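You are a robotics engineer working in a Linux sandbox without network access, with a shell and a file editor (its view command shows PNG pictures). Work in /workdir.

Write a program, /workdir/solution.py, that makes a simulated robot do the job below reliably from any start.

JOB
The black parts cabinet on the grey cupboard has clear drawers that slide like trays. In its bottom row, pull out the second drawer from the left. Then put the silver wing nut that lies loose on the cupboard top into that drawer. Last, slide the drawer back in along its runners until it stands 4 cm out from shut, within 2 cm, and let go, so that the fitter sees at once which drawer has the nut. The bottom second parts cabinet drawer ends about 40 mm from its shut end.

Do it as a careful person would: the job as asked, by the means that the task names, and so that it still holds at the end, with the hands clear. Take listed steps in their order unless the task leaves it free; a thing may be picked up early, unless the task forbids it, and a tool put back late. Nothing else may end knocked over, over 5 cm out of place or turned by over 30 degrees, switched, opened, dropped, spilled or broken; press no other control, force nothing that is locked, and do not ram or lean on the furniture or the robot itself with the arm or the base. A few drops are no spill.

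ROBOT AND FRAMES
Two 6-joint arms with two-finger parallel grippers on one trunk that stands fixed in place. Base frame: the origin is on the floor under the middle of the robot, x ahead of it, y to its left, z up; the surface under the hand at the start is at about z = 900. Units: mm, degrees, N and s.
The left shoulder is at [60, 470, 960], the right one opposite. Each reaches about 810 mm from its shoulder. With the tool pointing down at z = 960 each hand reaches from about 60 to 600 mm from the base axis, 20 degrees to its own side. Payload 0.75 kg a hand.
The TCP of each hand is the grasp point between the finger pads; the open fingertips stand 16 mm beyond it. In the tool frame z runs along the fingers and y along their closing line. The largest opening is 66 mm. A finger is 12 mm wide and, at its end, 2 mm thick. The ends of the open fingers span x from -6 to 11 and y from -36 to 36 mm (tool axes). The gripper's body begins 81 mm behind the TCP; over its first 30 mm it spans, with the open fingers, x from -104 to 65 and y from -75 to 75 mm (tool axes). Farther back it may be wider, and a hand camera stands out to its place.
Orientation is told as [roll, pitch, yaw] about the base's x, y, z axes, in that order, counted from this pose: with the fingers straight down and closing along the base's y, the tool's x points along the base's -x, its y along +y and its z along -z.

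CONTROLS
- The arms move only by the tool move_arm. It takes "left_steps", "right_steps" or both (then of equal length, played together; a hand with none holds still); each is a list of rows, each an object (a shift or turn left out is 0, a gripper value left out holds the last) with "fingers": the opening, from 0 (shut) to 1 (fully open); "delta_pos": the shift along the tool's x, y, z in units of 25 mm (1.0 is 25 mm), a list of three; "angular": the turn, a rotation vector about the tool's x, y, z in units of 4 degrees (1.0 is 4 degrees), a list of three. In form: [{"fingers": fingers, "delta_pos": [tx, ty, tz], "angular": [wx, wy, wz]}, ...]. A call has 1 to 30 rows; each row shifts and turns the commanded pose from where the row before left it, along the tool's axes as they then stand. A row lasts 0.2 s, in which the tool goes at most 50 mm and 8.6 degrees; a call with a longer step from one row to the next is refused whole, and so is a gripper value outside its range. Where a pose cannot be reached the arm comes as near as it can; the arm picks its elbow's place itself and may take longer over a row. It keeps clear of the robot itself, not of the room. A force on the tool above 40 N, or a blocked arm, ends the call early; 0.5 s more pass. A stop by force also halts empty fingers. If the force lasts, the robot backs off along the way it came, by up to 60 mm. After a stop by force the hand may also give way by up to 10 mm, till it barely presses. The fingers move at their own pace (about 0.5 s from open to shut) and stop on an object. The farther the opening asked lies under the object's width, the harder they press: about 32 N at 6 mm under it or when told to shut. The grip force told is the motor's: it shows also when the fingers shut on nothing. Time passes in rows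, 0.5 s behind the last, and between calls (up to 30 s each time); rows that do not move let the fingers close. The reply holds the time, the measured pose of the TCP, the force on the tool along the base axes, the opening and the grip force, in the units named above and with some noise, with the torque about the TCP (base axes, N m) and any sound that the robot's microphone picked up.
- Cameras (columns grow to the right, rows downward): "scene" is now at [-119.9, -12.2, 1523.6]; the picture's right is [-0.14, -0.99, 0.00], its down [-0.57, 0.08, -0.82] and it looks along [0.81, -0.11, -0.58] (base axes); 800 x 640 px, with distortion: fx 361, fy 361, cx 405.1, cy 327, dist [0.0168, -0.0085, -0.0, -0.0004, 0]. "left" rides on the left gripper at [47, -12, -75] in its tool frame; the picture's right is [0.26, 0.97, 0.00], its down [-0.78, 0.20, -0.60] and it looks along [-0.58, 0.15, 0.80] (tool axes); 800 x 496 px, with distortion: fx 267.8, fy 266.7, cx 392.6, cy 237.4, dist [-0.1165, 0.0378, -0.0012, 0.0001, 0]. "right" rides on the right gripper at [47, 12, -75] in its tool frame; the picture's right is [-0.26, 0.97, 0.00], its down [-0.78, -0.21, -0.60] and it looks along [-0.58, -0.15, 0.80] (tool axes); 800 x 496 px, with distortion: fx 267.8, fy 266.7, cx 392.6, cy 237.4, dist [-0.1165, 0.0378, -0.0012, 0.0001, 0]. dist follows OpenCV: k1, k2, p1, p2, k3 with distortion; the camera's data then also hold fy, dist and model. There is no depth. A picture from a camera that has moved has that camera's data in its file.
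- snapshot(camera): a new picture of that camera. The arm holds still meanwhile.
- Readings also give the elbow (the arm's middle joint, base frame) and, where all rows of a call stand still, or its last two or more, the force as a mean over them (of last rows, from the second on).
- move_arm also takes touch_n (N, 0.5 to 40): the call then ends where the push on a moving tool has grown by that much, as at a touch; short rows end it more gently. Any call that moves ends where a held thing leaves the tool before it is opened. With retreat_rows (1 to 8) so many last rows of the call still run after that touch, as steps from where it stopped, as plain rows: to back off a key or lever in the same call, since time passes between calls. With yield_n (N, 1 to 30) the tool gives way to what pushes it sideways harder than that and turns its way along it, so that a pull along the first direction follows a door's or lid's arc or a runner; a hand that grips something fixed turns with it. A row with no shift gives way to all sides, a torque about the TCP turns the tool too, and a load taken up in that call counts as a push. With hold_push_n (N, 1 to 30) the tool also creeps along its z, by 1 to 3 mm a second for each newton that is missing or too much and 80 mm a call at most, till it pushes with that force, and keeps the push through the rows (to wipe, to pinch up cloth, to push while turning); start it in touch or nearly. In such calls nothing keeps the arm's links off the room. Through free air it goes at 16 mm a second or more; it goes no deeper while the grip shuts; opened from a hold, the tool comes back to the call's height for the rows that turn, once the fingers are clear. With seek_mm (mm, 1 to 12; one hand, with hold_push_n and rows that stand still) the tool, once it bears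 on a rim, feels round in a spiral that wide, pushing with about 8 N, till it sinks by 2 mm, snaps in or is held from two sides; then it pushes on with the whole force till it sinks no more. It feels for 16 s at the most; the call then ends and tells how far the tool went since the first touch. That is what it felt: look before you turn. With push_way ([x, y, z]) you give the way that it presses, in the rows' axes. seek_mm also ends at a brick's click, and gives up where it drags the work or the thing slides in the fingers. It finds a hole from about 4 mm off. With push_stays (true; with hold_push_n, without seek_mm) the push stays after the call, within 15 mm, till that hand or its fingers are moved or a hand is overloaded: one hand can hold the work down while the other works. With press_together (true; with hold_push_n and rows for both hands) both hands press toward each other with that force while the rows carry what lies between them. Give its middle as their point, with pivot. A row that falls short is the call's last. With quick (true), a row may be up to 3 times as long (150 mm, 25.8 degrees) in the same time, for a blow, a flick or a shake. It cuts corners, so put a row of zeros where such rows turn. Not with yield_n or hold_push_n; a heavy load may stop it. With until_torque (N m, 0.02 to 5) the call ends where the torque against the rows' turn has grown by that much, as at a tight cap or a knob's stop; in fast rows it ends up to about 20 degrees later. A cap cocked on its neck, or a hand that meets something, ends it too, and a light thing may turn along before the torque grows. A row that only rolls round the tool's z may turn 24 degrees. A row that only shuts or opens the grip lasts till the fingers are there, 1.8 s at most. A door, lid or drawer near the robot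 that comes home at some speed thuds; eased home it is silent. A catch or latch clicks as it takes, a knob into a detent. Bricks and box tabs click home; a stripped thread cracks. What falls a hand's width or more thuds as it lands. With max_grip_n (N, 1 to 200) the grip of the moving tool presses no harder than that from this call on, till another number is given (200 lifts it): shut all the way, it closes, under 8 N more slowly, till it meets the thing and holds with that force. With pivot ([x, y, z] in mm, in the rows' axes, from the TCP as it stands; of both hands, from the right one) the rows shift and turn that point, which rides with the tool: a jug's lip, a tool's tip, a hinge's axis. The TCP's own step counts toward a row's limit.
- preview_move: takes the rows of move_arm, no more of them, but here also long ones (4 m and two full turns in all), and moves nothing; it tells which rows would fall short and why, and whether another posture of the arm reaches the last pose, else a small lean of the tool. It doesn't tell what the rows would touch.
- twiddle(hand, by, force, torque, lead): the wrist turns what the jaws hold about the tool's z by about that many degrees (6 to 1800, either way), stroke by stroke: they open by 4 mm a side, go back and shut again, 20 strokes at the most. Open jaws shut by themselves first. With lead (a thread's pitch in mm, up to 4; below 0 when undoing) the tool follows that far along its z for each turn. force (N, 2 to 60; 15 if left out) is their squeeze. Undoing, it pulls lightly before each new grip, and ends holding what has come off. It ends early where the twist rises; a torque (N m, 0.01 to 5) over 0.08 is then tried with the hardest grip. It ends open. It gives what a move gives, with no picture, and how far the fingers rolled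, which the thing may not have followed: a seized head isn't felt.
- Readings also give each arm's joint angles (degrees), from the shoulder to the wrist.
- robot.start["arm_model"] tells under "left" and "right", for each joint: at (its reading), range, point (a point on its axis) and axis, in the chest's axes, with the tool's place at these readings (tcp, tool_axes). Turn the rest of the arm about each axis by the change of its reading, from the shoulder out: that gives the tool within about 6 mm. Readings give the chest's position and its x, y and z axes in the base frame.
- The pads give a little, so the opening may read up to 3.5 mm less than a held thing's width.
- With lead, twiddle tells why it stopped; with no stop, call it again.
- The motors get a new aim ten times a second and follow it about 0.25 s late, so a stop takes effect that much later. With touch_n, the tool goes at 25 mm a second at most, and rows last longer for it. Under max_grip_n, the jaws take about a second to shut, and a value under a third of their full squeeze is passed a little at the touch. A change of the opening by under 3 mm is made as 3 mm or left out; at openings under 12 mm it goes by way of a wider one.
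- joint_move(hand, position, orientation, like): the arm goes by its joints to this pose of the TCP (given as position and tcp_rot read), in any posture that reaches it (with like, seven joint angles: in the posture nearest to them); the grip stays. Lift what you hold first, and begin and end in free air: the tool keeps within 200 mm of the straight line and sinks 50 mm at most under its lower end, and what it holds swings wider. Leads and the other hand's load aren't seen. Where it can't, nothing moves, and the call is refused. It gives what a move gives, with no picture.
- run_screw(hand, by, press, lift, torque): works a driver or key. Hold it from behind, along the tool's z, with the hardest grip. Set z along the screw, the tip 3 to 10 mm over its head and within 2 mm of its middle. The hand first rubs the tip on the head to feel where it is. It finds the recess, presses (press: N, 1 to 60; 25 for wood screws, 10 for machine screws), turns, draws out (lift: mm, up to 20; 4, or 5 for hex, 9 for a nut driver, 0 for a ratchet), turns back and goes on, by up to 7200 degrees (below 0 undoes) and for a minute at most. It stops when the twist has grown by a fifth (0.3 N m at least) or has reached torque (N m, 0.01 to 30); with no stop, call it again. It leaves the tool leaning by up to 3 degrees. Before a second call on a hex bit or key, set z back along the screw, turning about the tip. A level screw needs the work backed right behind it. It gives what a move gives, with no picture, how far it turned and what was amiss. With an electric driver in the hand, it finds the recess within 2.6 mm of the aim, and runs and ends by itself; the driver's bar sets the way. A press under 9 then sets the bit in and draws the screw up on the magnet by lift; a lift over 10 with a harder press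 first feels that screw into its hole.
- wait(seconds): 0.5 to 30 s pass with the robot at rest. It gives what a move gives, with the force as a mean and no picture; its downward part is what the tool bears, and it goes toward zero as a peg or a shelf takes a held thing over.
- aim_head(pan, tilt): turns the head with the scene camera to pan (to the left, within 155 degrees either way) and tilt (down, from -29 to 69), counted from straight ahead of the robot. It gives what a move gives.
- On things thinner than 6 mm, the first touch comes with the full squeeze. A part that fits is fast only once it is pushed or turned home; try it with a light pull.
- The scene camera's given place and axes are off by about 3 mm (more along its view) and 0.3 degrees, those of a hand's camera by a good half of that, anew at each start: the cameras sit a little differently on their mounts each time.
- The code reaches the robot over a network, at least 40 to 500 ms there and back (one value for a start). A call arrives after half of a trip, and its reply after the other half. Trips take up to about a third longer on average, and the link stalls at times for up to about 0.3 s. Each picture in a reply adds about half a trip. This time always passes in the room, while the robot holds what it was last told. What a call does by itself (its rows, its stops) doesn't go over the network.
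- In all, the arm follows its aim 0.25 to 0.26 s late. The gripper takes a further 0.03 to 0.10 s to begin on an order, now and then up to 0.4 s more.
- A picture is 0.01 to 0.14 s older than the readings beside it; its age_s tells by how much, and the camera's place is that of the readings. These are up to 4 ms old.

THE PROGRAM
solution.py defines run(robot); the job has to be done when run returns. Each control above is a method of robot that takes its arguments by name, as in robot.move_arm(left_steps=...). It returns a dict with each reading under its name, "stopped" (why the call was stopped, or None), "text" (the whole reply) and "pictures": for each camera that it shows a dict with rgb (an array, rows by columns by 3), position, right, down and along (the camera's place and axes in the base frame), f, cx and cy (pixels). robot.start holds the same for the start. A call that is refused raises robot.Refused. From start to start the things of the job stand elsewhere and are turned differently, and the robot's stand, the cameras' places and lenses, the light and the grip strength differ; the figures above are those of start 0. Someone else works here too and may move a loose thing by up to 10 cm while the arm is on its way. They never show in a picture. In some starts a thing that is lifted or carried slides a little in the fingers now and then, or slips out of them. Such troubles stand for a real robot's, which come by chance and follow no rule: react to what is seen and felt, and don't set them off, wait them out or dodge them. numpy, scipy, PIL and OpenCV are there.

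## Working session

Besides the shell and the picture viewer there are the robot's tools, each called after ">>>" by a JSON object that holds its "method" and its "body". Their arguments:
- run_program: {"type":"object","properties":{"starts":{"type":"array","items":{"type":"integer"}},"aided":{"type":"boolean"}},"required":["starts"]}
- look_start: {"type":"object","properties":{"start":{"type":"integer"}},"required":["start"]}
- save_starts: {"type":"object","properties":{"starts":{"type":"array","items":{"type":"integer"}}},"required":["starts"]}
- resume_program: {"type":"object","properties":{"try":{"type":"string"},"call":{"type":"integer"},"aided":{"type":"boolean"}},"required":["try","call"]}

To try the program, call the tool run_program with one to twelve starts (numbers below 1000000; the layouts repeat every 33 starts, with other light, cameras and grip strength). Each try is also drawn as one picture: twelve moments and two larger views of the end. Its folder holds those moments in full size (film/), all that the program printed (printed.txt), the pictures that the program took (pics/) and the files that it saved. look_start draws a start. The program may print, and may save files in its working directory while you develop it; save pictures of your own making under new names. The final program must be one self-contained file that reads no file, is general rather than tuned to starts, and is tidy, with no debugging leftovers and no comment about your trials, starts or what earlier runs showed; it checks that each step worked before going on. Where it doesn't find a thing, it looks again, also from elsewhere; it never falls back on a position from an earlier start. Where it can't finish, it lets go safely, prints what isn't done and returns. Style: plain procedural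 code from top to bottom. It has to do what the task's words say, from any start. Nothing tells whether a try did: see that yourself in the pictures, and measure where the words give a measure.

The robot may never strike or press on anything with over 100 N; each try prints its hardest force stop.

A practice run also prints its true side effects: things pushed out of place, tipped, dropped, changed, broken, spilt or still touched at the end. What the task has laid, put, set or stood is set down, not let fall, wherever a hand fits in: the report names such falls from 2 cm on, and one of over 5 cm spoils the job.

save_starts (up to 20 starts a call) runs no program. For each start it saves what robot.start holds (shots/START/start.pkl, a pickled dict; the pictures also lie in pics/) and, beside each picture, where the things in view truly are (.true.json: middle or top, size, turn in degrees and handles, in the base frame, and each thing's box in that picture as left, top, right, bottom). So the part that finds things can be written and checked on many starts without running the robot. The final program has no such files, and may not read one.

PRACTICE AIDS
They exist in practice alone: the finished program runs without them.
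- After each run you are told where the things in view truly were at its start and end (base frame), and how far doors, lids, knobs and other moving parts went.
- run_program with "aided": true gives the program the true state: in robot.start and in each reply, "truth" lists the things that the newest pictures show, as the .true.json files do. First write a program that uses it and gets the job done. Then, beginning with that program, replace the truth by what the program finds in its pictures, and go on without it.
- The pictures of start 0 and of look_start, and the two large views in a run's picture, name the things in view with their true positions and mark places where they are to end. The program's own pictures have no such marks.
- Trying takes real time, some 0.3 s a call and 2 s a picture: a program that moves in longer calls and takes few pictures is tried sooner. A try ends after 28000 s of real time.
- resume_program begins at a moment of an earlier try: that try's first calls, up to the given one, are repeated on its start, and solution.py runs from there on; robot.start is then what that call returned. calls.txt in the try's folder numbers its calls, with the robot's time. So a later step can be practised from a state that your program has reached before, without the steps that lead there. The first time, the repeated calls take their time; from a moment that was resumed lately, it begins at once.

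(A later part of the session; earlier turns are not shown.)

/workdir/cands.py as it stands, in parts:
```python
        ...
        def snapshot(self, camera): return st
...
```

>>> {"method": "run_program", "body": {"starts": [218,205,228,227,215,199,208,230,222,201,213,225]}}

```text
start 218: the program ran to its end; ended at 129 s after 83 calls; force stops 0; side effects: none; picture: runs/016_start218/film.png
truly, at the start (base frame, mm): bottom second parts cabinet drawer middle [638.0, -382.0, 929.0], slid to 0.0 (shut 0.0, open 125.0); wing nut middle [373.0, -485.0, 910.0], turned 160.0 degrees; bottom second parts cabinet drawer inside top [640.0, -382.0, 912.0], turned -90.0 degrees; torch middle [468.0, 400.0, 982.0], turned -70.0 degrees; nut middle [614.0, -378.0, 1135.0], turned -74.0 degrees; washer middle [614.0, -288.0, 1132.0], turned -76.0 degrees; nut middle [614.0, -281.0, 1062.0], turned -57.0 degrees; top second parts cabinet drawer middle [638.0, -382.0, 1148.0], slid to 0.0 (shut 0.0, open 125.0); top left parts cabinet drawer middle [638.0, -284.0, 1148.0], slid to 0.0 (shut 0.0, open 125.0); second second parts cabinet drawer middle [638.0, -382.0, 1075.0], slid to 0.0 (shut 0.0, open 125.0); second left parts cabinet drawer middle [638.0, -284.0, 1075.0], slid to 0.0 (shut 0.0, open 125.0); nut middle [659.0, -381.0, 1135.0], turned -55.0 degrees; washer middle [659.0, -283.0, 1132.0], turned -64.0 degrees; top third parts cabinet drawer middle [638.0, -478.0, 1148.0], slid to 0.0 (shut 0.0, open 125.0); second third parts cabinet drawer middle [638.0, -478.0, 1075.0], slid to 0.0 (shut 0.0, open 125.0); third second parts cabinet drawer middle [638.0, -382.0, 1002.0], slid to 0.0 (shut 0.0, open 125.0)
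truly, at the end (base frame, mm): bottom second parts cabinet drawer middle [600.0, -382.0, 929.0], slid to 37.8 (shut 0.0, open 125.0); wing nut middle [601.0, -376.0, 921.0], turned 179.0 degrees; bottom second parts cabinet drawer inside top [602.0, -382.0, 912.0], turned -90.0 degrees; torch middle [468.0, 400.0, 982.0], turned -70.0 degrees; nut middle [614.0, -378.0, 1135.0], turned -74.0 degrees; washer middle [615.0, -576.0, 1132.0], turned -70.0 degrees; top third parts cabinet drawer middle [638.0, -478.0, 1148.0], slid to 0.0 (shut 0.0, open 125.0); top second parts cabinet drawer middle [638.0, -382.0, 1148.0], slid to 0.0 (shut 0.0, open 125.0); second third parts cabinet drawer middle [638.0, -478.0, 1075.0], slid to 0.0 (shut 0.0, open 125.0); top right parts cabinet drawer middle [638.0, -575.0, 1148.0], slid to 0.0 (shut 0.0, open 125.0); second second parts cabinet drawer middle [638.0, -382.0, 1075.0], slid to 0.0 (shut 0.0, open 125.0); washer middle [614.0, -288.0, 1132.0], turned -76.0 degrees; second right parts cabinet drawer middle [638.0, -575.0, 1075.0], slid to 0.0 (shut 0.0, open 125.0); nut middle [659.0, -381.0, 1135.0], turned -55.0 degrees; top tool cabinet drawer middle [419.0, 250.0, 872.0], slid to 0.0 (shut 0.0, open 375.0); third third parts cabinet drawer middle [638.0, -478.0, 1002.0], slid to 0.0 (shut 0.0, open 125.0)
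truly, parts that move: bottom second parts cabinet drawer slides from 0 (shut) to 125 (open) mm: 0 at the start, 0 to 124.7 on the way, 37.8 at the end; top second parts cabinet drawer slides from 0 (shut) to 125 (open) mm: 0 at the start, 0 to 0 on the way, 0 at the end; top left parts cabinet drawer slides from 0 (shut) to 125 (open) mm: 0 at the start, 0 to 0 on the way, 0 at the end; second second parts cabinet drawer slides from 0 (shut) to 125 (open) mm: 0 at the start, 0 to 0 on the way, 0 at the end; second left parts cabinet drawer slides from 0 (shut) to 125 (open) mm: 0 at the start, 0 to 0 on the way, 0 at the end; top third parts cabinet drawer slides from 0 (shut) to 125 (open) mm: 0 at the start, 0 to 0 on the way, 0 at the end; second third parts cabinet drawer slides from 0 (shut) to 125 (open) mm: 0 at the start, 0 to 0 on the way, 0 at the end; third second parts cabinet drawer slides from 0 (shut) to 125 (open) mm: 0 at the start, 0 to 0 on the way, 0 at the end
Done: the wing nut is in the drawer, which stands 41 mm out.

start 205: the program ran to its end; ended at 1207 s after 441 calls; force stops 0; side effects: wing nut on the floor; jug was pushed out of place; picture: runs/016_start205/film.png
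truly, at the start (base frame, mm): bottom second parts cabinet drawer middle [688.0, 68.0, 929.0], slid to 0.0 (shut 0.0, open 125.0); wing nut middle [509.0, -87.0, 910.0], turned -168.0 degrees; bottom second parts cabinet drawer inside top [690.0, 68.0, 912.0], turned -90.0 degrees; safety goggles middle [518.0, 530.0, 997.0], turned -100.0 degrees; top tool cabinet drawer middle [469.0, 700.0, 872.0], slid to 0.0 (shut 0.0, open 375.0); torch middle [518.0, 850.0, 982.0], turned -70.0 degrees; measuring jug middle [544.0, -350.0, 972.0], turned -70.0 degrees; washer middle [664.0, -126.0, 1132.0], turned -70.0 degrees; top right parts cabinet drawer middle [688.0, -126.0, 1148.0], slid to 0.0 (shut 0.0, open 125.0); second right parts cabinet drawer middle [688.0, -126.0, 1075.0], slid to 0.0 (shut 0.0, open 125.0); top third parts cabinet drawer middle [688.0, -29.0, 1148.0], slid to 0.0 (shut 0.0, open 125.0); second tool cabinet drawer middle [469.0, 700.0, 779.0], slid to 0.0 (shut 0.0, open 375.0); second third parts cabinet drawer middle [688.0, -29.0, 1075.0], slid to 0.0 (shut 0.0, open 125.0); washer middle [709.0, -123.0, 1132.0], turned -60.0 degrees; nut middle [665.0, 72.0, 1135.0], turned -74.0 degrees
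truly, at the end (base frame, mm): bottom second parts cabinet drawer middle [563.0, 68.0, 929.0], slid to 124.8 (shut 0.0, open 125.0); bottom second parts cabinet drawer inside top [565.0, 68.0, 912.0], turned -90.0 degrees; safety goggles middle [518.0, 530.0, 997.0], turned -100.0 degrees; top tool cabinet drawer middle [469.0, 700.0, 872.0], slid to 0.0 (shut 0.0, open 375.0)
truly, parts that move: bottom second parts cabinet drawer slides from 0 (shut) to 125 (open) mm: 0 at the start, 0 to 124.8 on the way, 124.8 at the end; top tool cabinet drawer slides from 0 (shut) to 375 (open) mm: 0 at the start, 0 to 0 on the way, 0 at the end; top right parts cabinet drawer slides from 0 (shut) to 125 (open) mm: 0 at the start, 0 to 0 on the way, 0 at the end; second right parts cabinet drawer slides from 0 (shut) to 125 (open) mm: 0 at the start, 0 to 0 on the way, 0 at the end; top third parts cabinet drawer slides from 0 (shut) to 125 (open) mm: 0 at the start, 0 to 0 on the way, 0 at the end; second tool cabinet drawer slides from 0 (shut) to 375 (open) mm: 0 at the start, 0 to 0 on the way, 0 at the end; second third parts cabinet drawer slides from 0 (shut) to 125 (open) mm: 0 at the start, 0 to 0 on the way, 0 at the end; second second parts cabinet drawer slides from 0 (shut) to 125 (open) mm: 0 at the start, 0 to 0 on the way, 0 at the end
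Not done: laying the wing nut in the drawer and leaving the drawer 40 mm out (the wing nut could not be brought into the drawer).

start 228: the program ran to its end; ended at 134 s after 77 calls; force stops 0; side effects: none; picture: runs/016_start228/film.png
truly, at the start (base frame, mm): bottom second parts cabinet drawer middle [638.0, -82.0, 929.0], slid to 0.0 (shut 0.0, open 125.0); wing nut middle [464.0, -175.0, 910.0], turned 174.0 degrees; bottom second parts cabinet drawer inside top [639.0, -82.0, 912.0], turned -90.0 degrees; safety goggles middle [468.0, 380.0, 997.0], turned -100.0 degrees; top tool cabinet drawer middle [419.0, 550.0, 872.0], slid to 0.0 (shut 0.0, open 375.0); washer middle [614.0, -276.0, 1132.0], turned -70.0 degrees; torch middle [468.0, 700.0, 982.0], turned -70.0 degrees; top third parts cabinet drawer middle [638.0, -179.0, 1148.0], slid to 0.0 (shut 0.0, open 125.0); nut middle [614.0, -78.0, 1135.0], turned -74.0 degrees; top right parts cabinet drawer middle [638.0, -276.0, 1148.0], slid to 0.0 (shut 0.0, open 125.0); second third parts cabinet drawer middle [638.0, -179.0, 1075.0], slid to 0.0 (shut 0.0, open 125.0); second right parts cabinet drawer middle [638.0, -276.0, 1075.0], slid to 0.0 (shut 0.0, open 125.0); top second parts cabinet drawer middle [638.0, -82.0, 1148.0], slid to 0.0 (shut 0.0, open 125.0); washer middle [659.0, -273.0, 1132.0], turned -60.0 degrees; second second parts cabinet drawer middle [638.0, -82.0, 1075.0], slid to 0.0 (shut 0.0, open 125.0); third third parts cabinet drawer middle [638.0, -179.0, 1002.0], slid to 0.0 (shut 0.0, open 125.0)
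truly, at the end (base frame, mm): bottom second parts cabinet drawer middle [599.0, -82.0, 929.0], slid to 39.2 (shut 0.0, open 125.0); wing nut middle [601.0, -85.0, 921.0], turned -179.0 degrees; bottom second parts cabinet drawer inside top [600.0, -82.0, 912.0], turned -90.0 degrees; safety goggles middle [468.0, 380.0, 997.0], turned -100.0 degrees; measuring jug middle [522.0, -500.0, 972.0], turned -70.0 degrees; top tool cabinet drawer middle [419.0, 550.0, 872.0], slid to 0.0 (shut 0.0, open 375.0); torch middle [468.0, 700.0, 982.0], turned -70.0 degrees; washer middle [614.0, -276.0, 1132.0], turned -70.0 degrees; top right parts cabinet drawer middle [638.0, -276.0, 1148.0], slid to 0.0 (shut 0.0, open 125.0); second right parts cabinet drawer middle [638.0, -276.0, 1075.0], slid to 0.0 (shut 0.0, open 125.0); second tool cabinet drawer middle [419.0, 550.0, 779.0], slid to 0.0 (shut 0.0, open 375.0); washer middle [659.0, -273.0, 1132.0], turned -60.0 degrees; flat screwdriver middle [628.0, 600.0, 975.0], turned -85.0 degrees
truly, parts that move: bottom second parts cabinet drawer slides from 0 (shut) to 125 (open) mm: 0 at the start, 0 to 124.8 on the way, 39.2 at the end; top tool cabinet drawer slides from 0 (shut) to 375 (open) mm: 0 at the start, 0 to 0 on the way, 0 at the end; top third parts cabinet drawer slides from 0 (shut) to 125 (open) mm: 0 at the start, 0 to 0 on the way, 0 at the end; top right parts cabinet drawer slides from 0 (shut) to 125 (open) mm: 0 at the start, 0 to 0 on the way, 0 at the end; second third parts cabinet drawer slides from 0 (shut) to 125 (open) mm: 0 at the start, 0 to 0 on the way, 0 at the end; second right parts cabinet drawer slides from 0 (shut) to 125 (open) mm: 0 at the start, 0 to 0 on the way, 0 at the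 end; top second parts cabinet drawer slides from 0 (shut) to 125 (open) mm: 0 at the start, 0 to 0 on the way, 0 at the end; second second parts cabinet drawer slides from 0 (shut) to 125 (open) mm: 0 at the start, 0 to 0 on the way, 0 at the end
Done: the wing nut is in the drawer, which stands 39 mm out.

start 227: the program ran to its end; ended at 210 s after 126 calls; force stops 0; side effects: none; picture: runs/016_start227/film.png
truly, at the start (base frame, mm): bottom second parts cabinet drawer middle [688.0, 68.0, 929.0], slid to 0.0 (shut 0.0, open 125.0); wing nut middle [421.0, -74.0, 910.0], turned -118.0 degrees; bottom second parts cabinet drawer inside top [690.0, 68.0, 912.0], turned -90.0 degrees; measuring jug middle [527.0, -350.0, 972.0], turned -70.0 degrees; washer middle [664.0, -126.0, 1132.0], turned -70.0 degrees; washer middle [665.0, 162.0, 1132.0], turned -76.0 degrees; nut middle [665.0, 72.0, 1135.0], turned -74.0 degrees; nut middle [665.0, 169.0, 1062.0], turned -57.0 degrees; top right parts cabinet drawer middle [688.0, -126.0, 1148.0], slid to 0.0 (shut 0.0, open 125.0); top third parts cabinet drawer middle [688.0, -29.0, 1148.0], slid to 0.0 (shut 0.0, open 125.0); second right parts cabinet drawer middle [688.0, -126.0, 1075.0], slid to 0.0 (shut 0.0, open 125.0); top left parts cabinet drawer middle [688.0, 165.0, 1148.0], slid to 0.0 (shut 0.0, open 125.0); top second parts cabinet drawer middle [688.0, 68.0, 1148.0], slid to 0.0 (shut 0.0, open 125.0); second third parts cabinet drawer middle [688.0, -29.0, 1075.0], slid to 0.0 (shut 0.0, open 125.0); second left parts cabinet drawer middle [688.0, 165.0, 1075.0], slid to 0.0 (shut 0.0, open 125.0); second second parts cabinet drawer middle [688.0, 68.0, 1075.0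], slid to 0.0 (shut 0.0, open 125.0)
truly, at the end (base frame, mm): bottom second parts cabinet drawer middle [650.0, 68.0, 929.0], slid to 38.2 (shut 0.0, open 125.0); wing nut middle [649.0, 62.0, 921.0], turned 179.0 degrees; bottom second parts cabinet drawer inside top [651.0, 68.0, 912.0], turned -90.0 degrees; safety goggles middle [518.0, 530.0, 997.0], turned -100.0 degrees; measuring jug middle [527.0, -350.0, 972.0], turned -70.0 degrees; top tool cabinet drawer middle [469.0, 700.0, 872.0], slid to 0.0 (shut 0.0, open 375.0)
truly, parts that move: bottom second parts cabinet drawer slides from 0 (shut) to 125 (open) mm: 0 at the start, 0 to 123.3 on the way, 38.2 at the end; top right parts cabinet drawer slides from 0 (shut) to 125 (open) mm: 0 at the start, 0 to 0 on the way, 0 at the end; top third parts cabinet drawer slides from 0 (shut) to 125 (open) mm: 0 at the start, 0 to 0 on the way, 0 at the end; second right parts cabinet drawer slides from 0 (shut) to 125 (open) mm: 0 at the start, 0 to 0 on the way, 0 at the end; top left parts cabinet drawer slides from 0 (shut) to 125 (open) mm: 0 at the start, 0 to 0 on the way, 0 at the end; top second parts cabinet drawer slides from 0 (shut) to 125 (open) mm: 0 at the start, 0 to 0 on the way, 0 at the end; second third parts cabinet drawer slides from 0 (shut) to 125 (open) mm: 0 at the start, 0 to 0 on the way, 0 at the end; second left parts cabinet drawer slides from 0 (shut) to 125 (open) mm: 0 at the start, 0 to 0 on the way, 0 at the end
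Done: the wing nut is in the drawer, which stands 40 mm out.

start 215: the program ran to its end; ended at 130 s after 79 calls; force stops 0; side effects: none; picture: runs/016_start215/film.png
truly, at the start (base frame, mm): bottom second parts cabinet drawer middle [788.0, 169.0, 929.0], slid to 0.0 (shut 0.0, open 125.0); wing nut middle [500.0, 50.0, 910.0], turned -117.0 degrees; bottom second parts cabinet drawer inside top [790.0, 169.0, 912.0], turned -90.0 degrees; measuring jug middle [594.0, -250.0, 972.0], turned -70.0 degrees
truly, at the end (base frame, mm): bottom second parts cabinet drawer middle [750.0, 169.0, 929.0], slid to 38.0 (shut 0.0, open 125.0); wing nut middle [757.0, 155.0, 921.0], turned -5.0 degrees; bottom second parts cabinet drawer inside top [751.0, 169.0, 912.0], turned -90.0 degrees; safety goggles middle [618.0, 630.0, 997.0], turned -100.0 degrees; measuring jug middle [594.0, -250.0, 972.0], turned -70.0 degrees
truly, parts that move: bottom second parts cabinet drawer slides from 0 (shut) to 125 (open) mm: 0 at the start, 0 to 123.5 on the way, 38 at the end; second left parts cabinet drawer slides from 0 (shut) to 125 (open) mm: 0 at the start, 0 to 0 on the way, 0 at the end; second second parts cabinet drawer slides from 0 (shut) to 125 (open) mm: 0 at the start, 0 to 0 on the way, 0 at the end; third left parts cabinet drawer slides from 0 (shut) to 125 (open) mm: 0 at the start, 0 to 0 on the way, 0 at the end; third second parts cabinet drawer slides from 0 (shut) to 125 (open) mm: 0 at the start, 0 to 0 on the way, 0 at the end; top left parts cabinet drawer slides from 0 (shut) to 125 (open) mm: 0 at the start, 0 to 0 on the way, 0 at the end; top second parts cabinet drawer slides from 0 (shut) to 125 (open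) mm: 0 at the start, 0 to 0 on the way, 0 at the end; bottom left parts cabinet drawer slides from 0 (shut) to 125 (open) mm: 0 at the start, 0 to 0 on the way, 0 at the end
Done: the wing nut is in the drawer, which stands 39 mm out.

start 199: the program ran to its end; ended at 238 s after 156 calls; force stops 0; side effects: none; picture: runs/016_start199/film.png
truly, at the start (base frame, mm): bottom second parts cabinet drawer middle [638.0, 68.0, 929.0], slid to 0.0 (shut 0.0, open 125.0); wing nut middle [389.0, 6.0, 910.0], turned 107.0 degrees; washer middle [615.0, 162.0, 1132.0], turned -76.0 degrees; measuring jug middle [356.0, -350.0, 972.0], turned -70.0 degrees; nut middle [615.0, 169.0, 1062.0], turned -57.0 degrees; nut middle [615.0, 72.0, 1135.0], turned -74.0 degrees; top left parts cabinet drawer middle [638.0, 165.0, 1148.0], slid to 0.0 (shut 0.0, open 125.0); second left parts cabinet drawer middle [638.0, 165.0, 1075.0], slid to 0.0 (shut 0.0, open 125.0); top second parts cabinet drawer middle [638.0, 68.0, 1148.0], slid to 0.0 (shut 0.0, open 125.0); washer middle [614.0, -126.0, 1132.0], turned -70.0 degrees; washer middle [660.0, 166.0, 1132.0], turned -64.0 degrees; second second parts cabinet drawer middle [638.0, 68.0, 1075.0], slid to 0.0 (shut 0.0, open 125.0); nut middle [660.0, 166.0, 1062.0], turned -25.0 degrees; third left parts cabinet drawer middle [638.0, 165.0, 1002.0], slid to 0.0 (shut 0.0, open 125.0); nut middle [660.0, 69.0, 1135.0], turned -55.0 degrees; top right parts cabinet drawer middle [638.0, -126.0, 1148.0], slid to 0.0 (shut 0.0, open 125.0)
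truly, at the end (base frame, mm): bottom second parts cabinet drawer middle [599.0, 68.0, 929.0], slid to 39.1 (shut 0.0, open 125.0); wing nut middle [601.0, 76.0, 921.0], turned 178.0 degrees; bottom second parts cabinet drawer inside top [600.0, 68.0, 912.0], turned -90.0 degrees; safety goggles middle [468.0, 530.0, 997.0], turned -100.0 degrees; measuring jug middle [356.0, -350.0, 972.0], turned -70.0 degrees; top tool cabinet drawer middle [419.0, 700.0, 872.0], slid to 0.0 (shut 0.0, open 375.0)
truly, parts that move: bottom second parts cabinet drawer slides from 0 (shut) to 125 (open) mm: 0 at the start, 0 to 124.8 on the way, 39.1 at the end; top left parts cabinet drawer slides from 0 (shut) to 125 (open) mm: 0 at the start, 0 to 0 on the way, 0 at the end; second left parts cabinet drawer slides from 0 (shut) to 125 (open) mm: 0 at the start, 0 to 0 on the way, 0 at the end; top second parts cabinet drawer slides from 0 (shut) to 125 (open) mm: 0 at the start, 0 to 0 on the way, 0 at the end; second second parts cabinet drawer slides from 0 (shut) to 125 (open) mm: 0 at the start, 0 to 0 on the way, 0 at the end; third left parts cabinet drawer slides from 0 (shut) to 125 (open) mm: 0 at the start, 0 to 0 on the way, 0 at the end; top right parts cabinet drawer slides from 0 (shut) to 125 (open) mm: 0 at the start, 0 to 0 on the way, 0 at the end; top third parts cabinet drawer slides from 0 (shut) to 125 (open) mm: 0 at the start, 0 to 0 on the way, 0 at the end
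Done: the wing nut is in the drawer, which stands 40 mm out.

start 208: the program ran to its end; ended at 148 s after 78 calls; force stops 0; side effects: none; picture: runs/016_start208/film.png
truly, at the start (base frame, mm): bottom second parts cabinet drawer middle [638.0, -32.0, 929.0], slid to 0.0 (shut 0.0, open 125.0); wing nut middle [466.0, -135.0, 910.0], turned -120.0 degrees; bottom second parts cabinet drawer inside top [640.0, -32.0, 912.0], turned -90.0 degrees; measuring jug middle [403.0, -399.0, 972.0], turned -70.0 degrees; washer middle [615.0, -226.0, 1132.0], turned -70.0 degrees; top third parts cabinet drawer middle [638.0, -128.0, 1148.0], slid to 0.0 (shut 0.0, open 125.0); top right parts cabinet drawer middle [638.0, -225.0, 1148.0], slid to 0.0 (shut 0.0, open 125.0); washer middle [614.0, 62.0, 1132.0], turned -76.0 degrees; nut middle [614.0, -28.0, 1135.0], turned -74.0 degrees; second third parts cabinet drawer middle [638.0, -128.0, 1075.0], slid to 0.0 (shut 0.0, open 125.0); second right parts cabinet drawer middle [638.0, -225.0, 1075.0], slid to 0.0 (shut 0.0, open 125.0); nut middle [614.0, 69.0, 1062.0], turned -57.0 degrees; washer middle [660.0, -223.0, 1132.0], turned -60.0 degrees; top second parts cabinet drawer middle [638.0, -32.0, 1148.0], slid to 0.0 (shut 0.0, open 125.0); top left parts cabinet drawer middle [638.0, 66.0, 1148.0], slid to 0.0 (shut 0.0, open 125.0); third third parts cabinet drawer middle [638.0, -128.0, 1002.0], slid to 0.0 (shut 0.0, open 125.0)
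truly, at the end (base frame, mm): bottom second parts cabinet drawer middle [600.0, -32.0, 929.0], slid to 37.5 (shut 0.0, open 125.0); wing nut middle [601.0, -25.0, 921.0], turned 180.0 degrees; bottom second parts cabinet drawer inside top [602.0, -32.0, 912.0], turned -90.0 degrees; safety goggles middle [468.0, 430.0, 997.0], turned -100.0 degrees; measuring jug middle [403.0, -399.0, 972.0], turned -70.0 degrees; top tool cabinet drawer middle [419.0, 600.0, 872.0], slid to 0.0 (shut 0.0, open 375.0); torch middle [468.0, 750.0, 982.0], turned -70.0 degrees; washer middle [615.0, -226.0, 1132.0], turned -70.0 degrees; second tool cabinet drawer middle [419.0, 600.0, 779.0], slid to 0.0 (shut 0.0, open 375.0)
truly, parts that move: bottom second parts cabinet drawer slides from 0 (shut) to 125 (open) mm: 0 at the start, 0 to 124.8 on the way, 37.5 at the end; top third parts cabinet drawer slides from 0 (shut) to 125 (open) mm: 0 at the start, 0 to 0 on the way, 0 at the end; top right parts cabinet drawer slides from 0 (shut) to 125 (open) mm: 0 at the start, 0 to 0 on the way, 0 at the end; second third parts cabinet drawer slides from 0 (shut) to 125 (open) mm: 0 at the start, 0 to 0 on the way, 0 at the end; second right parts cabinet drawer slides from 0 (shut) to 125 (open) mm: 0 at the start, 0 to 0 on the way, 0 at the end; top second parts cabinet drawer slides from 0 (shut) to 125 (open) mm: 0 at the start, 0 to 0 on the way, 0 at the end; top left parts cabinet drawer slides from 0 (shut) to 125 (open) mm: 0 at the start, 0 to 0 on the way, 0 at the end; third third parts cabinet drawer slides from 0 (shut) to 125 (open) mm: 0 at the start, 0 to 0 on the way, 0 at the end
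Done: the wing nut is in the drawer, which stands 40 mm out.

start 230: the program ran to its end; ended at 171 s after 112 calls; force stops 0; side effects: none; picture: runs/016_start230/film.png
truly, at the start (base frame, mm): bottom second parts cabinet drawer middle [638.0, 18.0, 929.0], slid to 0.0 (shut 0.0, open 125.0); wing nut middle [508.0, -98.0, 910.0], turned 118.0 degrees; bottom second parts cabinet drawer inside top [640.0, 18.0, 912.0], turned -90.0 degrees; washer middle [615.0, 112.0, 1132.0], turned -76.0 degrees; washer middle [614.0, -176.0, 1132.0], turned -70.0 degrees; nut middle [615.0, 119.0, 1062.0], turned -57.0 degrees; nut middle [615.0, 22.0, 1135.0], turned -74.0 degrees; top third parts cabinet drawer middle [638.0, -79.0, 1148.0], slid to 0.0 (shut 0.0, open 125.0); top left parts cabinet drawer middle [638.0, 115.0, 1148.0], slid to 0.0 (shut 0.0, open 125.0); top right parts cabinet drawer middle [638.0, -176.0, 1148.0], slid to 0.0 (shut 0.0, open 125.0); second third parts cabinet drawer middle [638.0, -79.0, 1075.0], slid to 0.0 (shut 0.0, open 125.0); second left parts cabinet drawer middle [638.0, 115.0, 1075.0], slid to 0.0 (shut 0.0, open 125.0); second right parts cabinet drawer middle [638.0, -176.0, 1075.0], slid to 0.0 (shut 0.0, open 125.0); top second parts cabinet drawer middle [638.0, 18.0, 1148.0], slid to 0.0 (shut 0.0, open 125.0); second second parts cabinet drawer middle [638.0, 18.0, 1075.0], slid to 0.0 (shut 0.0, open 125.0); washer middle [659.0, -173.0, 1132.0], turned -60.0 degrees
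truly, at the end (base frame, mm): bottom second parts cabinet drawer middle [603.0, 18.0, 929.0], slid to 34.8 (shut 0.0, open 125.0); wing nut middle [604.0, 11.0, 921.0], turned -179.0 degrees; bottom second parts cabinet drawer inside top [605.0, 18.0, 912.0], turned -90.0 degrees; safety goggles middle [468.0, 480.0, 997.0], turned -100.0 degrees; measuring jug middle [484.0, -400.0, 972.0], turned -70.0 degrees; top tool cabinet drawer middle [419.0, 650.0, 872.0], slid to 0.0 (shut 0.0, open 375.0); torch middle [468.0, 800.0, 982.0], turned -70.0 degrees
truly, parts that move: bottom second parts cabinet drawer slides from 0 (shut) to 125 (open) mm: 0 at the start, 0 to 119.7 on the way, 34.8 at the end; top third parts cabinet drawer slides from 0 (shut) to 125 (open) mm: 0 at the start, 0 to 0 on the way, 0 at the end; top left parts cabinet drawer slides from 0 (shut) to 125 (open) mm: 0 at the start, 0 to 0 on the way, 0 at the end; top right parts cabinet drawer slides from 0 (shut) to 125 (open) mm: 0 at the start, 0 to 0 on the way, 0 at the end; second third parts cabinet drawer slides from 0 (shut) to 125 (open) mm: 0 at the start, 0 to 0 on the way, 0 at the end; second left parts cabinet drawer slides from 0 (shut) to 125 (open) mm: 0 at the start, 0 to 0 on the way, 0 at the end; second right parts cabinet drawer slides from 0 (shut) to 125 (open) mm: 0 at the start, 0 to 0 on the way, 0 at the end; top second parts cabinet drawer slides from 0 (shut) to 125 (open) mm: 0 at the start, 0 to 0 on the way, 0 at the end
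Done: the wing nut is in the drawer, which stands 40 mm out.

start 222: the program ran to its end; ended at 192 s after 93 calls; force stops 0; side effects: wing nut on the floor; wing nut was dropped, not set down; picture: runs/016_start222/film.png
truly, at the start (base frame, mm): bottom second parts cabinet drawer middle [638.0, 18.0, 929.0], slid to 0.0 (shut 0.0, open 125.0); wing nut middle [419.0, -40.0, 910.0], turned 107.0 degrees; bottom second parts cabinet drawer inside top [640.0, 18.0, 912.0], turned -90.0 degrees; washer middle [614.0, -176.0, 1132.0], turned -70.0 degrees; washer middle [615.0, 112.0, 1132.0], turned -76.0 degrees; nut middle [615.0, 22.0, 1135.0], turned -74.0 degrees; top third parts cabinet drawer middle [638.0, -79.0, 1148.0], slid to 0.0 (shut 0.0, open 125.0); nut middle [615.0, 119.0, 1062.0], turned -57.0 degrees; second third parts cabinet drawer middle [638.0, -79.0, 1075.0], slid to 0.0 (shut 0.0, open 125.0); top right parts cabinet drawer middle [638.0, -176.0, 1148.0], slid to 0.0 (shut 0.0, open 125.0); top left parts cabinet drawer middle [638.0, 115.0, 1148.0], slid to 0.0 (shut 0.0, open 125.0); top second parts cabinet drawer middle [638.0, 18.0, 1148.0], slid to 0.0 (shut 0.0, open 125.0); second right parts cabinet drawer middle [638.0, -176.0, 1075.0], slid to 0.0 (shut 0.0, open 125.0); second left parts cabinet drawer middle [638.0, 115.0, 1075.0], slid to 0.0 (shut 0.0, open 125.0); second second parts cabinet drawer middle [638.0, 18.0, 1075.0], slid to 0.0 (shut 0.0, open 125.0); washer middle [659.0, -173.0, 1132.0], turned -60.0 degrees
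truly, at the end (base frame, mm): bottom second parts cabinet drawer middle [513.0, 18.0, 929.0], slid to 124.8 (shut 0.0, open 125.0); bottom second parts cabinet drawer inside top [515.0, 18.0, 912.0], turned -90.0 degrees; safety goggles middle [468.0, 480.0, 997.0], turned -100.0 degrees; measuring jug middle [495.0, -400.0, 972.0], turned -70.0 degrees; top tool cabinet drawer middle [419.0, 650.0, 872.0], slid to -0.0 (shut 0.0, open 375.0); torch middle [468.0, 800.0, 982.0], turned -70.0 degrees
truly, parts that move: bottom second parts cabinet drawer slides from 0 (shut) to 125 (open) mm: 0 at the start, 0 to 124.8 on the way, 124.8 at the end; top third parts cabinet drawer slides from 0 (shut) to 125 (open) mm: 0 at the start, 0 to 0 on the way, 0 at the end; second third parts cabinet drawer slides from 0 (shut) to 125 (open) mm: 0 at the start, 0 to 0 on the way, 0 at the end; top right parts cabinet drawer slides from 0 (shut) to 125 (open) mm: 0 at the start, 0 to 0 on the way, 0 at the end; top left parts cabinet drawer slides from 0 (shut) to 125 (open) mm: 0 at the start, 0 to 0 on the way, 0 at the end; top second parts cabinet drawer slides from 0 (shut) to 125 (open) mm: 0 at the start, 0 to 0 on the way, 0 at the end; second right parts cabinet drawer slides from 0 (shut) to 125 (open) mm: 0 at the start, 0 to 0 on the way, 0 at the end; second left parts cabinet drawer slides from 0 (shut) to 125 (open) mm: 0 at the start, 0 to 0 on the way, 0 at the end
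Not done: laying the wing nut in the drawer and leaving the drawer 40 mm out (the wing nut was not found).

start 201: the program ran to its end; ended at 190 s after 107 calls; force stops 0; side effects: none; picture: runs/016_start201/film.png
truly, at the start (base frame, mm): bottom second parts cabinet drawer middle [638.0, 18.0, 929.0], slid to 0.0 (shut 0.0, open 125.0); wing nut middle [409.0, -130.0, 910.0], turned 155.0 degrees; washer middle [615.0, 112.0, 1132.0], turned -76.0 degrees; nut middle [615.0, 22.0, 1135.0], turned -74.0 degrees; nut middle [615.0, 119.0, 1062.0], turned -57.0 degrees; washer middle [614.0, -176.0, 1132.0], turned -70.0 degrees; top left parts cabinet drawer middle [638.0, 115.0, 1148.0], slid to 0.0 (shut 0.0, open 125.0); top second parts cabinet drawer middle [638.0, 18.0, 1148.0], slid to 0.0 (shut 0.0, open 125.0); second left parts cabinet drawer middle [638.0, 115.0, 1075.0], slid to 0.0 (shut 0.0, open 125.0); top third parts cabinet drawer middle [638.0, -79.0, 1148.0], slid to 0.0 (shut 0.0, open 125.0); top right parts cabinet drawer middle [638.0, -176.0, 1148.0], slid to 0.0 (shut 0.0, open 125.0); second second parts cabinet drawer middle [638.0, 18.0, 1075.0], slid to 0.0 (shut 0.0, open 125.0); washer middle [660.0, 116.0, 1132.0], turned -64.0 degrees; second third parts cabinet drawer middle [638.0, -79.0, 1075.0], slid to 0.0 (shut 0.0, open 125.0); second right parts cabinet drawer middle [638.0, -176.0, 1075.0], slid to 0.0 (shut 0.0, open 125.0); nut middle [660.0, 19.0, 1135.0], turned -55.0 degrees
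truly, at the end (base frame, mm): bottom second parts cabinet drawer middle [602.0, 18.0, 929.0], slid to 35.5 (shut 0.0, open 125.0); wing nut middle [602.0, 7.0, 921.0], turned 174.0 degrees; bottom second parts cabinet drawer inside top [604.0, 18.0, 912.0], turned -90.0 degrees; safety goggles middle [468.0, 480.0, 997.0], turned -100.0 degrees; measuring jug middle [530.0, -400.0, 972.0], turned -70.0 degrees; top tool cabinet drawer middle [419.0, 650.0, 872.0], slid to 0.0 (shut 0.0, open 375.0); torch middle [468.0, 800.0, 982.0], turned -70.0 degrees
truly, parts that move: bottom second parts cabinet drawer slides from 0 (shut) to 125 (open) mm: 0 at the start, 0 to 124.8 on the way, 35.5 at the end; top left parts cabinet drawer slides from 0 (shut) to 125 (open) mm: 0 at the start, 0 to 0 on the way, 0 at the end; top second parts cabinet drawer slides from 0 (shut) to 125 (open) mm: 0 at the start, 0 to 0 on the way, 0 at the end; second left parts cabinet drawer slides from 0 (shut) to 125 (open) mm: 0 at the start, 0 to 0 on the way, 0 at the end; top third parts cabinet drawer slides from 0 (shut) to 125 (open) mm: 0 at the start, 0 to 0 on the way, 0 at the end; top right parts cabinet drawer slides from 0 (shut) to 125 (open) mm: 0 at the start, 0 to 0 on the way, 0 at the end; second second parts cabinet drawer slides from 0 (shut) to 125 (open) mm: 0 at the start, 0 to 0 on the way, 0 at the end; second third parts cabinet drawer slides from 0 (shut) to 125 (open) mm: 0 at the start, 0 to 0 on the way, 0 at the end
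Done: the wing nut is in the drawer, which stands 41 mm out.

start 213: the program ran to its end; ended at 114 s after 73 calls; force stops 0; side effects: none; picture: runs/016_start213/film.png
truly, at the start (base frame, mm): bottom second parts cabinet drawer middle [638.0, 68.0, 929.0], slid to 0.0 (shut 0.0, open 125.0); wing nut middle [394.0, 6.0, 910.0], turned 100.0 degrees; bottom second parts cabinet drawer inside top [640.0, 68.0, 912.0], turned -90.0 degrees; washer middle [614.0, 162.0, 1132.0], turned -76.0 degrees; nut middle [614.0, 169.0, 1062.0], turned -57.0 degrees; nut middle [614.0, 72.0, 1135.0], turned -74.0 degrees; top left parts cabinet drawer middle [638.0, 166.0, 1148.0], slid to 0.0 (shut 0.0, open 125.0); second left parts cabinet drawer middle [638.0, 166.0, 1075.0], slid to 0.0 (shut 0.0, open 125.0); washer middle [615.0, -126.0, 1132.0], turned -70.0 degrees; top second parts cabinet drawer middle [638.0, 68.0, 1148.0], slid to 0.0 (shut 0.0, open 125.0); washer middle [659.0, 167.0, 1132.0], turned -64.0 degrees; second second parts cabinet drawer middle [638.0, 68.0, 1075.0], slid to 0.0 (shut 0.0, open 125.0); top right parts cabinet drawer middle [638.0, -125.0, 1148.0], slid to 0.0 (shut 0.0, open 125.0); nut middle [660.0, 166.0, 1062.0], turned -25.0 degrees; third left parts cabinet drawer middle [638.0, 166.0, 1002.0], slid to 0.0 (shut 0.0, open 125.0); top third parts cabinet drawer middle [638.0, -29.0, 1148.0], slid to 0.0 (shut 0.0, open 125.0)
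truly, at the end (base frame, mm): bottom second parts cabinet drawer middle [600.0, 68.0, 929.0], slid to 37.7 (shut 0.0, open 125.0); wing nut middle [603.0, 73.0, 921.0], turned 180.0 degrees; bottom second parts cabinet drawer inside top [602.0, 68.0, 912.0], turned -90.0 degrees; safety goggles middle [468.0, 530.0, 997.0], turned -100.0 degrees; measuring jug middle [469.0, -350.0, 972.0], turned -70.0 degrees; top tool cabinet drawer middle [419.0, 700.0, 872.0], slid to 0.0 (shut 0.0, open 375.0)
truly, parts that move: bottom second parts cabinet drawer slides from 0 (shut) to 125 (open) mm: 0 at the start, 0 to 124.1 on the way, 37.7 at the end; top left parts cabinet drawer slides from 0 (shut) to 125 (open) mm: 0 at the start, 0 to 0 on the way, 0 at the end; second left parts cabinet drawer slides from 0 (shut) to 125 (open) mm: 0 at the start, 0 to 0 on the way, 0 at the end; top second parts cabinet drawer slides from 0 (shut) to 125 (open) mm: 0 at the start, 0 to 0 on the way, 0 at the end; second second parts cabinet drawer slides from 0 (shut) to 125 (open) mm: 0 at the start, 0 to 0 on the way, 0 at the end; top right parts cabinet drawer slides from 0 (shut) to 125 (open) mm: 0 at the start, 0 to 0 on the way, 0 at the end; third left parts cabinet drawer slides from 0 (shut) to 125 (open) mm: 0 at the start, 0 to 0 on the way, 0 at the end; top third parts cabinet drawer slides from 0 (shut) to 125 (open) mm: 0 at the start, 0 to 0 on the way, 0 at the end
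Done: the wing nut is in the drawer, which stands 40 mm out.

start 225: the program ran to its end; ended at 193 s after 118 calls; force stops 0; side effects: none; picture: runs/016_start225/film.png
truly, at the start (base frame, mm): bottom second parts cabinet drawer middle [638.0, -32.0, 929.0], slid to 0.0 (shut 0.0, open 125.0); wing nut middle [475.0, -117.0, 910.0], turned 131.0 degrees; bottom second parts cabinet drawer inside top [639.0, -32.0, 912.0], turned -90.0 degrees; washer middle [615.0, 62.0, 1132.0], turned -76.0 degrees; nut middle [615.0, 69.0, 1062.0], turned -57.0 degrees; nut middle [614.0, -28.0, 1135.0], turned -74.0 degrees; top left parts cabinet drawer middle [638.0, 65.0, 1148.0], slid to 0.0 (shut 0.0, open 125.0); second left parts cabinet drawer middle [638.0, 65.0, 1075.0], slid to 0.0 (shut 0.0, open 125.0); washer middle [614.0, -226.0, 1132.0], turned -70.0 degrees; measuring jug middle [403.0, -413.0, 972.0], turned -70.0 degrees; top second parts cabinet drawer middle [638.0, -32.0, 1148.0], slid to 0.0 (shut 0.0, open 125.0); top third parts cabinet drawer middle [638.0, -129.0, 1148.0], slid to 0.0 (shut 0.0, open 125.0); washer middle [660.0, 66.0, 1132.0], turned -64.0 degrees; second second parts cabinet drawer middle [638.0, -32.0, 1075.0], slid to 0.0 (shut 0.0, open 125.0); second third parts cabinet drawer middle [638.0, -129.0, 1075.0], slid to 0.0 (shut 0.0, open 125.0); third left parts cabinet drawer middle [638.0, 65.0, 1002.0], slid to 0.0 (shut 0.0, open 125.0)
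truly, at the end (base frame, mm): bottom second parts cabinet drawer middle [599.0, -32.0, 929.0], slid to 39.0 (shut 0.0, open 125.0); wing nut middle [594.0, -15.0, 921.0], turned -178.0 degrees; bottom second parts cabinet drawer inside top [600.0, -32.0, 912.0], turned -90.0 degrees; measuring jug middle [403.0, -413.0, 972.0], turned -70.0 degrees; safety goggles middle [468.0, 430.0, 997.0], turned -100.0 degrees; top tool cabinet drawer middle [419.0, 600.0, 872.0], slid to 0.0 (shut 0.0, open 375.0); washer middle [614.0, -226.0, 1132.0], turned -70.0 degrees; second tool cabinet drawer middle [419.0, 600.0, 779.0], slid to 0.0 (shut 0.0, open 375.0)
truly, parts that move: bottom second parts cabinet drawer slides from 0 (shut) to 125 (open) mm: 0 at the start, 0 to 124.8 on the way, 39 at the end; top left parts cabinet drawer slides from 0 (shut) to 125 (open) mm: 0 at the start, 0 to 0 on the way, 0 at the end; second left parts cabinet drawer slides from 0 (shut) to 125 (open) mm: 0 at the start, 0 to 0 on the way, 0 at the end; top second parts cabinet drawer slides from 0 (shut) to 125 (open) mm: 0 at the start, 0 to 0 on the way, 0 at the end; top third parts cabinet drawer slides from 0 (shut) to 125 (open) mm: 0 at the start, 0 to 0 on the way, 0 at the end; second second parts cabinet drawer slides from 0 (shut) to 125 (open) mm: 0 at the start, 0 to 0 on the way, 0 at the end; second third parts cabinet drawer slides from 0 (shut) to 125 (open) mm: 0 at the start, 0 to 0 on the way, 0 at the end; third left parts cabinet drawer slides from 0 (shut) to 125 (open) mm: 0 at the start, 0 to 0 on the way, 0 at the end
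Done: the wing nut is in the drawer, which stands 40 mm out.
```

```bash
cd /workdir && cat runs/016_start222/printed.txt; paste -sd' ' runs/016_start222/calls.txt | sed 's/ s move_arm/m/g;s/ s snapshot/S/g;s/ s aim_head/H/g' | fold -w 220; ls runs/016_start222/pics | grep png | paste -sd' '; echo; cat runs/016_start205/printed.txt;  head -130 runs/016_start205/calls.txt | paste -sd' ' | sed 's/ s move_arm/m/g;s/ s snapshot/S/g;s/ s aim_head/H/g' | fold -w 220; ls runs/016_start205/pics | grep png | head -50 | paste -sd' '
```

```text
Not done: laying the wing nut in the drawer and leaving the drawer 40 mm out (the wing nut was not found).
1 3.0m 2 6.3m 3 7.6H 4 7.7S 5 11.9H 6 12.1S 7 19.2m 8 19.4S 9 23.6m 10 23.8S 11 30.7m 12 31.9H 13 32.0S 14 41.9m 15 42.7m 16 42.8S 17 44.5m 18 44.7S 19 46.6m 20 47.5m 21 48.3m 22 49.7m 23 54.0m 24 54.1S 25 55.6m 26 55.8S
 27 57.7m 28 59.1m 29 66.2m 30 67.3H 31 67.4S 32 78.6m 33 78.8S 34 80.4m 35 81.3m 36 82.1m 37 82.2S 38 84.0m 39 84.9m 40 85.8m 41 86.6m 42 87.5m 43 88.4m 44 88.5S 45 90.1m 46 90.9m 47 91.8m 48 92.6m 49 93.5m 50 94.3m 51 
95.2m 52 96.4m 53 97.2m 54 98.1m 55 98.9m 56 99.8m 57 101.2m 58 103.0m 59 109.6m 60 110.8H 61 110.9S 62 114.1m 63 116.8m 64 118.1H 65 118.2S 66 122.2m 67 129.0m 68 130.1m 69 130.2S 70 134.3m 71 134.4S 72 137.3m 73 137.4S
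 74 144.6m 75 149.5m 76 149.6S 77 152.0m 78 152.2S 79 155.8m 80 155.9S 81 162.3m 82 166.9m 83 167.1S 84 171.0m 85 171.1S 86 176.8m 87 180.4m 88 180.6S 89 185.1m 90 185.3S 91 187.1m 92 188.4m 93 191.6m
000_left.png 000_right.png 000_scene.png 005_scene.png 007_scene.png 010_left.png 012_left.png 016_scene.png 020_left.png 022_left.png 030_left.png 032_left.png 039_scene.png 042_left.png 046_left.png 054_left.png 075_scene.png 080_scene.png 085_left.png 087_left.png 090_left.png 094_right.png 096_right.png 099_right.png 103_left.png 105_left.png 109_right.png 111_right.png

Not done: laying the wing nut in the drawer and leaving the drawer 40 mm out (the wing nut could not be brought into the drawer).
1 2.2m 2 5.4m 3 6.9H 4 7.2S 5 11.7H 6 12.1S 7 20.2m 8 20.6S 9 24.2m 10 24.6S 11 26.6m 12 27.0S 13 29.3m 14 30.3m 15 31.4m 16 33.2m 17 37.6m 18 38.0S 19 40.0m 20 41.7m 21 48.6m 22 49.9H 23 50.3S 24 60.0m 25 60.4S 26 64.0m
 27 64.3S 28 66.4m 29 67.4m 30 68.5m 31 69.8m 32 70.1S 33 72.1m 34 73.2m 35 74.3m 36 75.3m 37 76.4m 38 77.5m 39 78.5m 40 79.6m 41 80.8m 42 81.1S 43 83.4m 44 84.5m 45 85.6m 46 86.7m 47 87.7m 48 88.8m 49 90.4m 50 92.5m 51 
96.8m 52 97.2S 53 99.7m 54 100.8m 55 101.9m 56 103.0m 57 104.0m 58 105.1m 59 106.2m 60 107.8m 61 110.5m 62 116.5m 63 117.9H 64 118.2S 65 130.7m 66 131.0S 67 138.5m 68 139.9H 69 140.3S 70 150.0m 71 150.3S 72 152.6m 73 152
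.9S 74 154.9m 75 156.0m 76 157.1m 77 158.1m 78 159.2m 79 160.3m 80 161.3m 81 162.4m 82 162.8S 83 165.0m 84 166.1m 85 167.1m 86 168.2m 87 169.3m 88 171.3m 89 173.4m 90 179.1m 91 179.4S 92 182.0m 93 183.0m 94 184.1m 95 185
.2m 96 186.2m 97 187.3m 98 188.3m 99 189.4m 100 190.5m 101 191.6m 102 193.2m 103 195.9m 104 202.1m 105 203.5H 106 203.8S 107 214.1m 108 214.4S 109 216.4m 110 216.8S 111 218.8m 112 219.8m 113 220.9m 114 222.0m 115 223.0m 
116 224.1m 117 224.5S 118 226.1m 119 227.2m 120 228.2m 121 229.3m 122 230.4m 123 231.4m 124 232.5m 125 234.2m 126 235.2m 127 236.3m 128 237.4m 129 238.4m 130 240.1m
000_left.png 000_right.png 000_scene.png 005_scene.png 007_scene.png 010_left.png 012_left.png 015_left.png 022_left.png 029_scene.png 032_right.png 034_right.png 040_right.png 052_right.png 065_right.png 080_scene.png 083_left.png 087_scene.png 090_right.png 092_right.png 102_right.png 113_right.png 130_scene.png 132_left.png 135_left.png 142_left.png 161_scene.png 165_scene.png 169_left.png 172_left.png 174_left.png 178_right.png 180_right.png 184_left.png 186_left.png 190_right.png 193_scene.png 197_scene.png 200_left.png 202_left.png 205_left.png 208_right.png 210_right.png 214_left.png 216_left.png 220_right.png 223_scene.png 227_scene.png 231_left.png 233_left.png
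```

View /workdir/runs/016_start222/film.png

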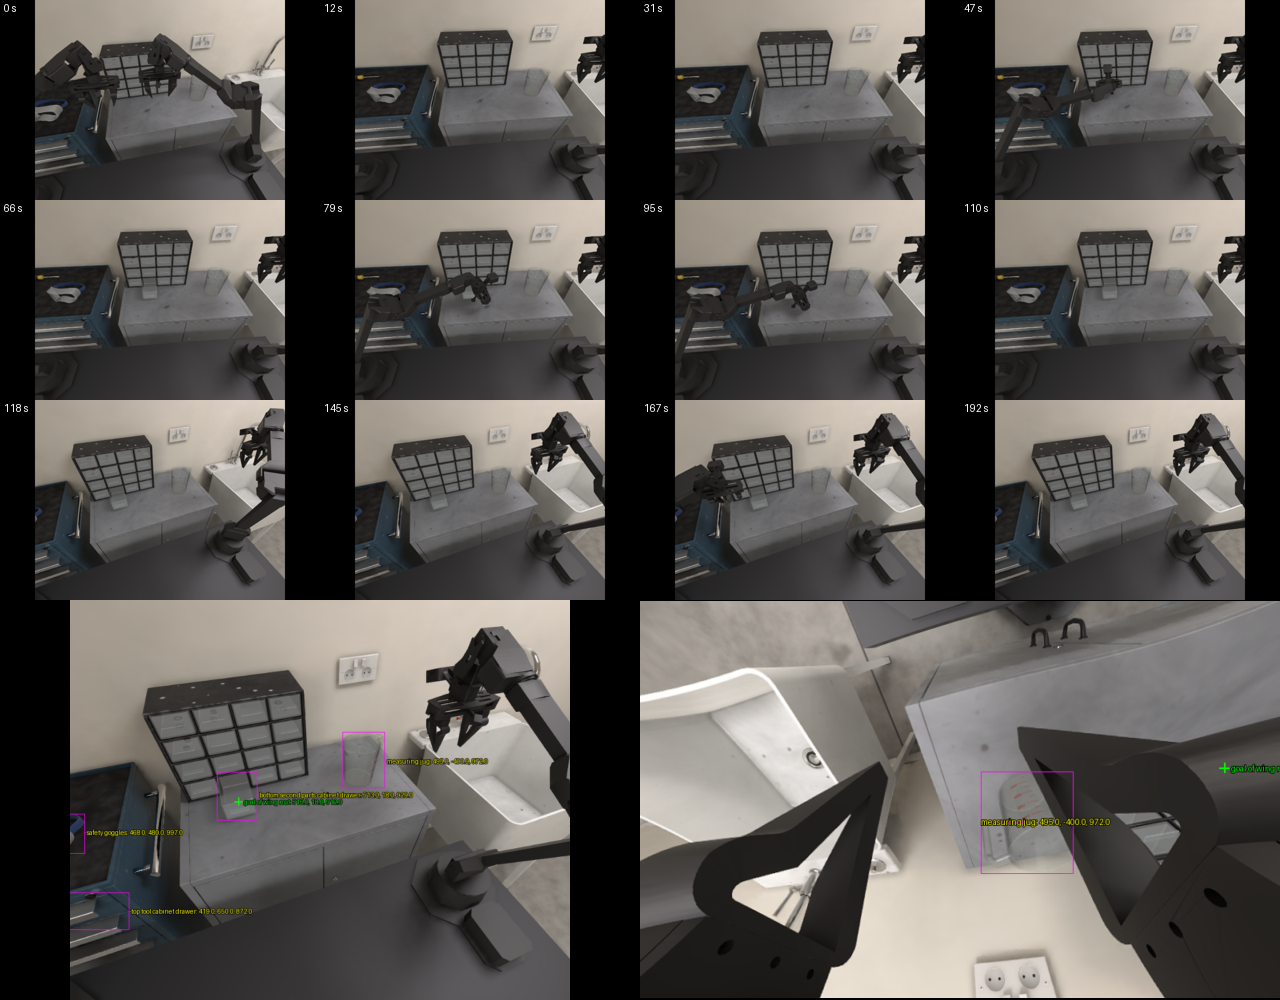

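```bash
cd /workdir && cp solution.py final_v2.py && cat > solution.py <<'EOF'
def run(robot):
    s = robot.start
    print({k: s[k] for k in s if k.startswith('left_') and 'joint' not in k}, s.get('stopped'))
    r = robot.snapshot(camera='left')
    print([(a['centre'], a['yaw'], a['tilt']) for a in r.get('truth', []) if a['name'] == 'wing nut'])
    r = robot.move_arm(left_steps=[{'fingers': 0}, {}, {}])
    print(r['text'][:900])
    r = robot.snapshot(camera='left')
    print([(a['centre'], a['yaw'], a['tilt']) for a in r.get('truth', []) if a['name'] == 'wing nut'])
    r = robot.wait(seconds=1.0)
    print(r['left_finger_gap'], r['left_grasp_force'])
    r = robot.snapshot(camera='left')
    print([(a['centre'], a['yaw'], a['tilt']) for a in r.get('truth', []) if a['name'] == 'wing nut'])
EOF
```

```text
(no output)
```

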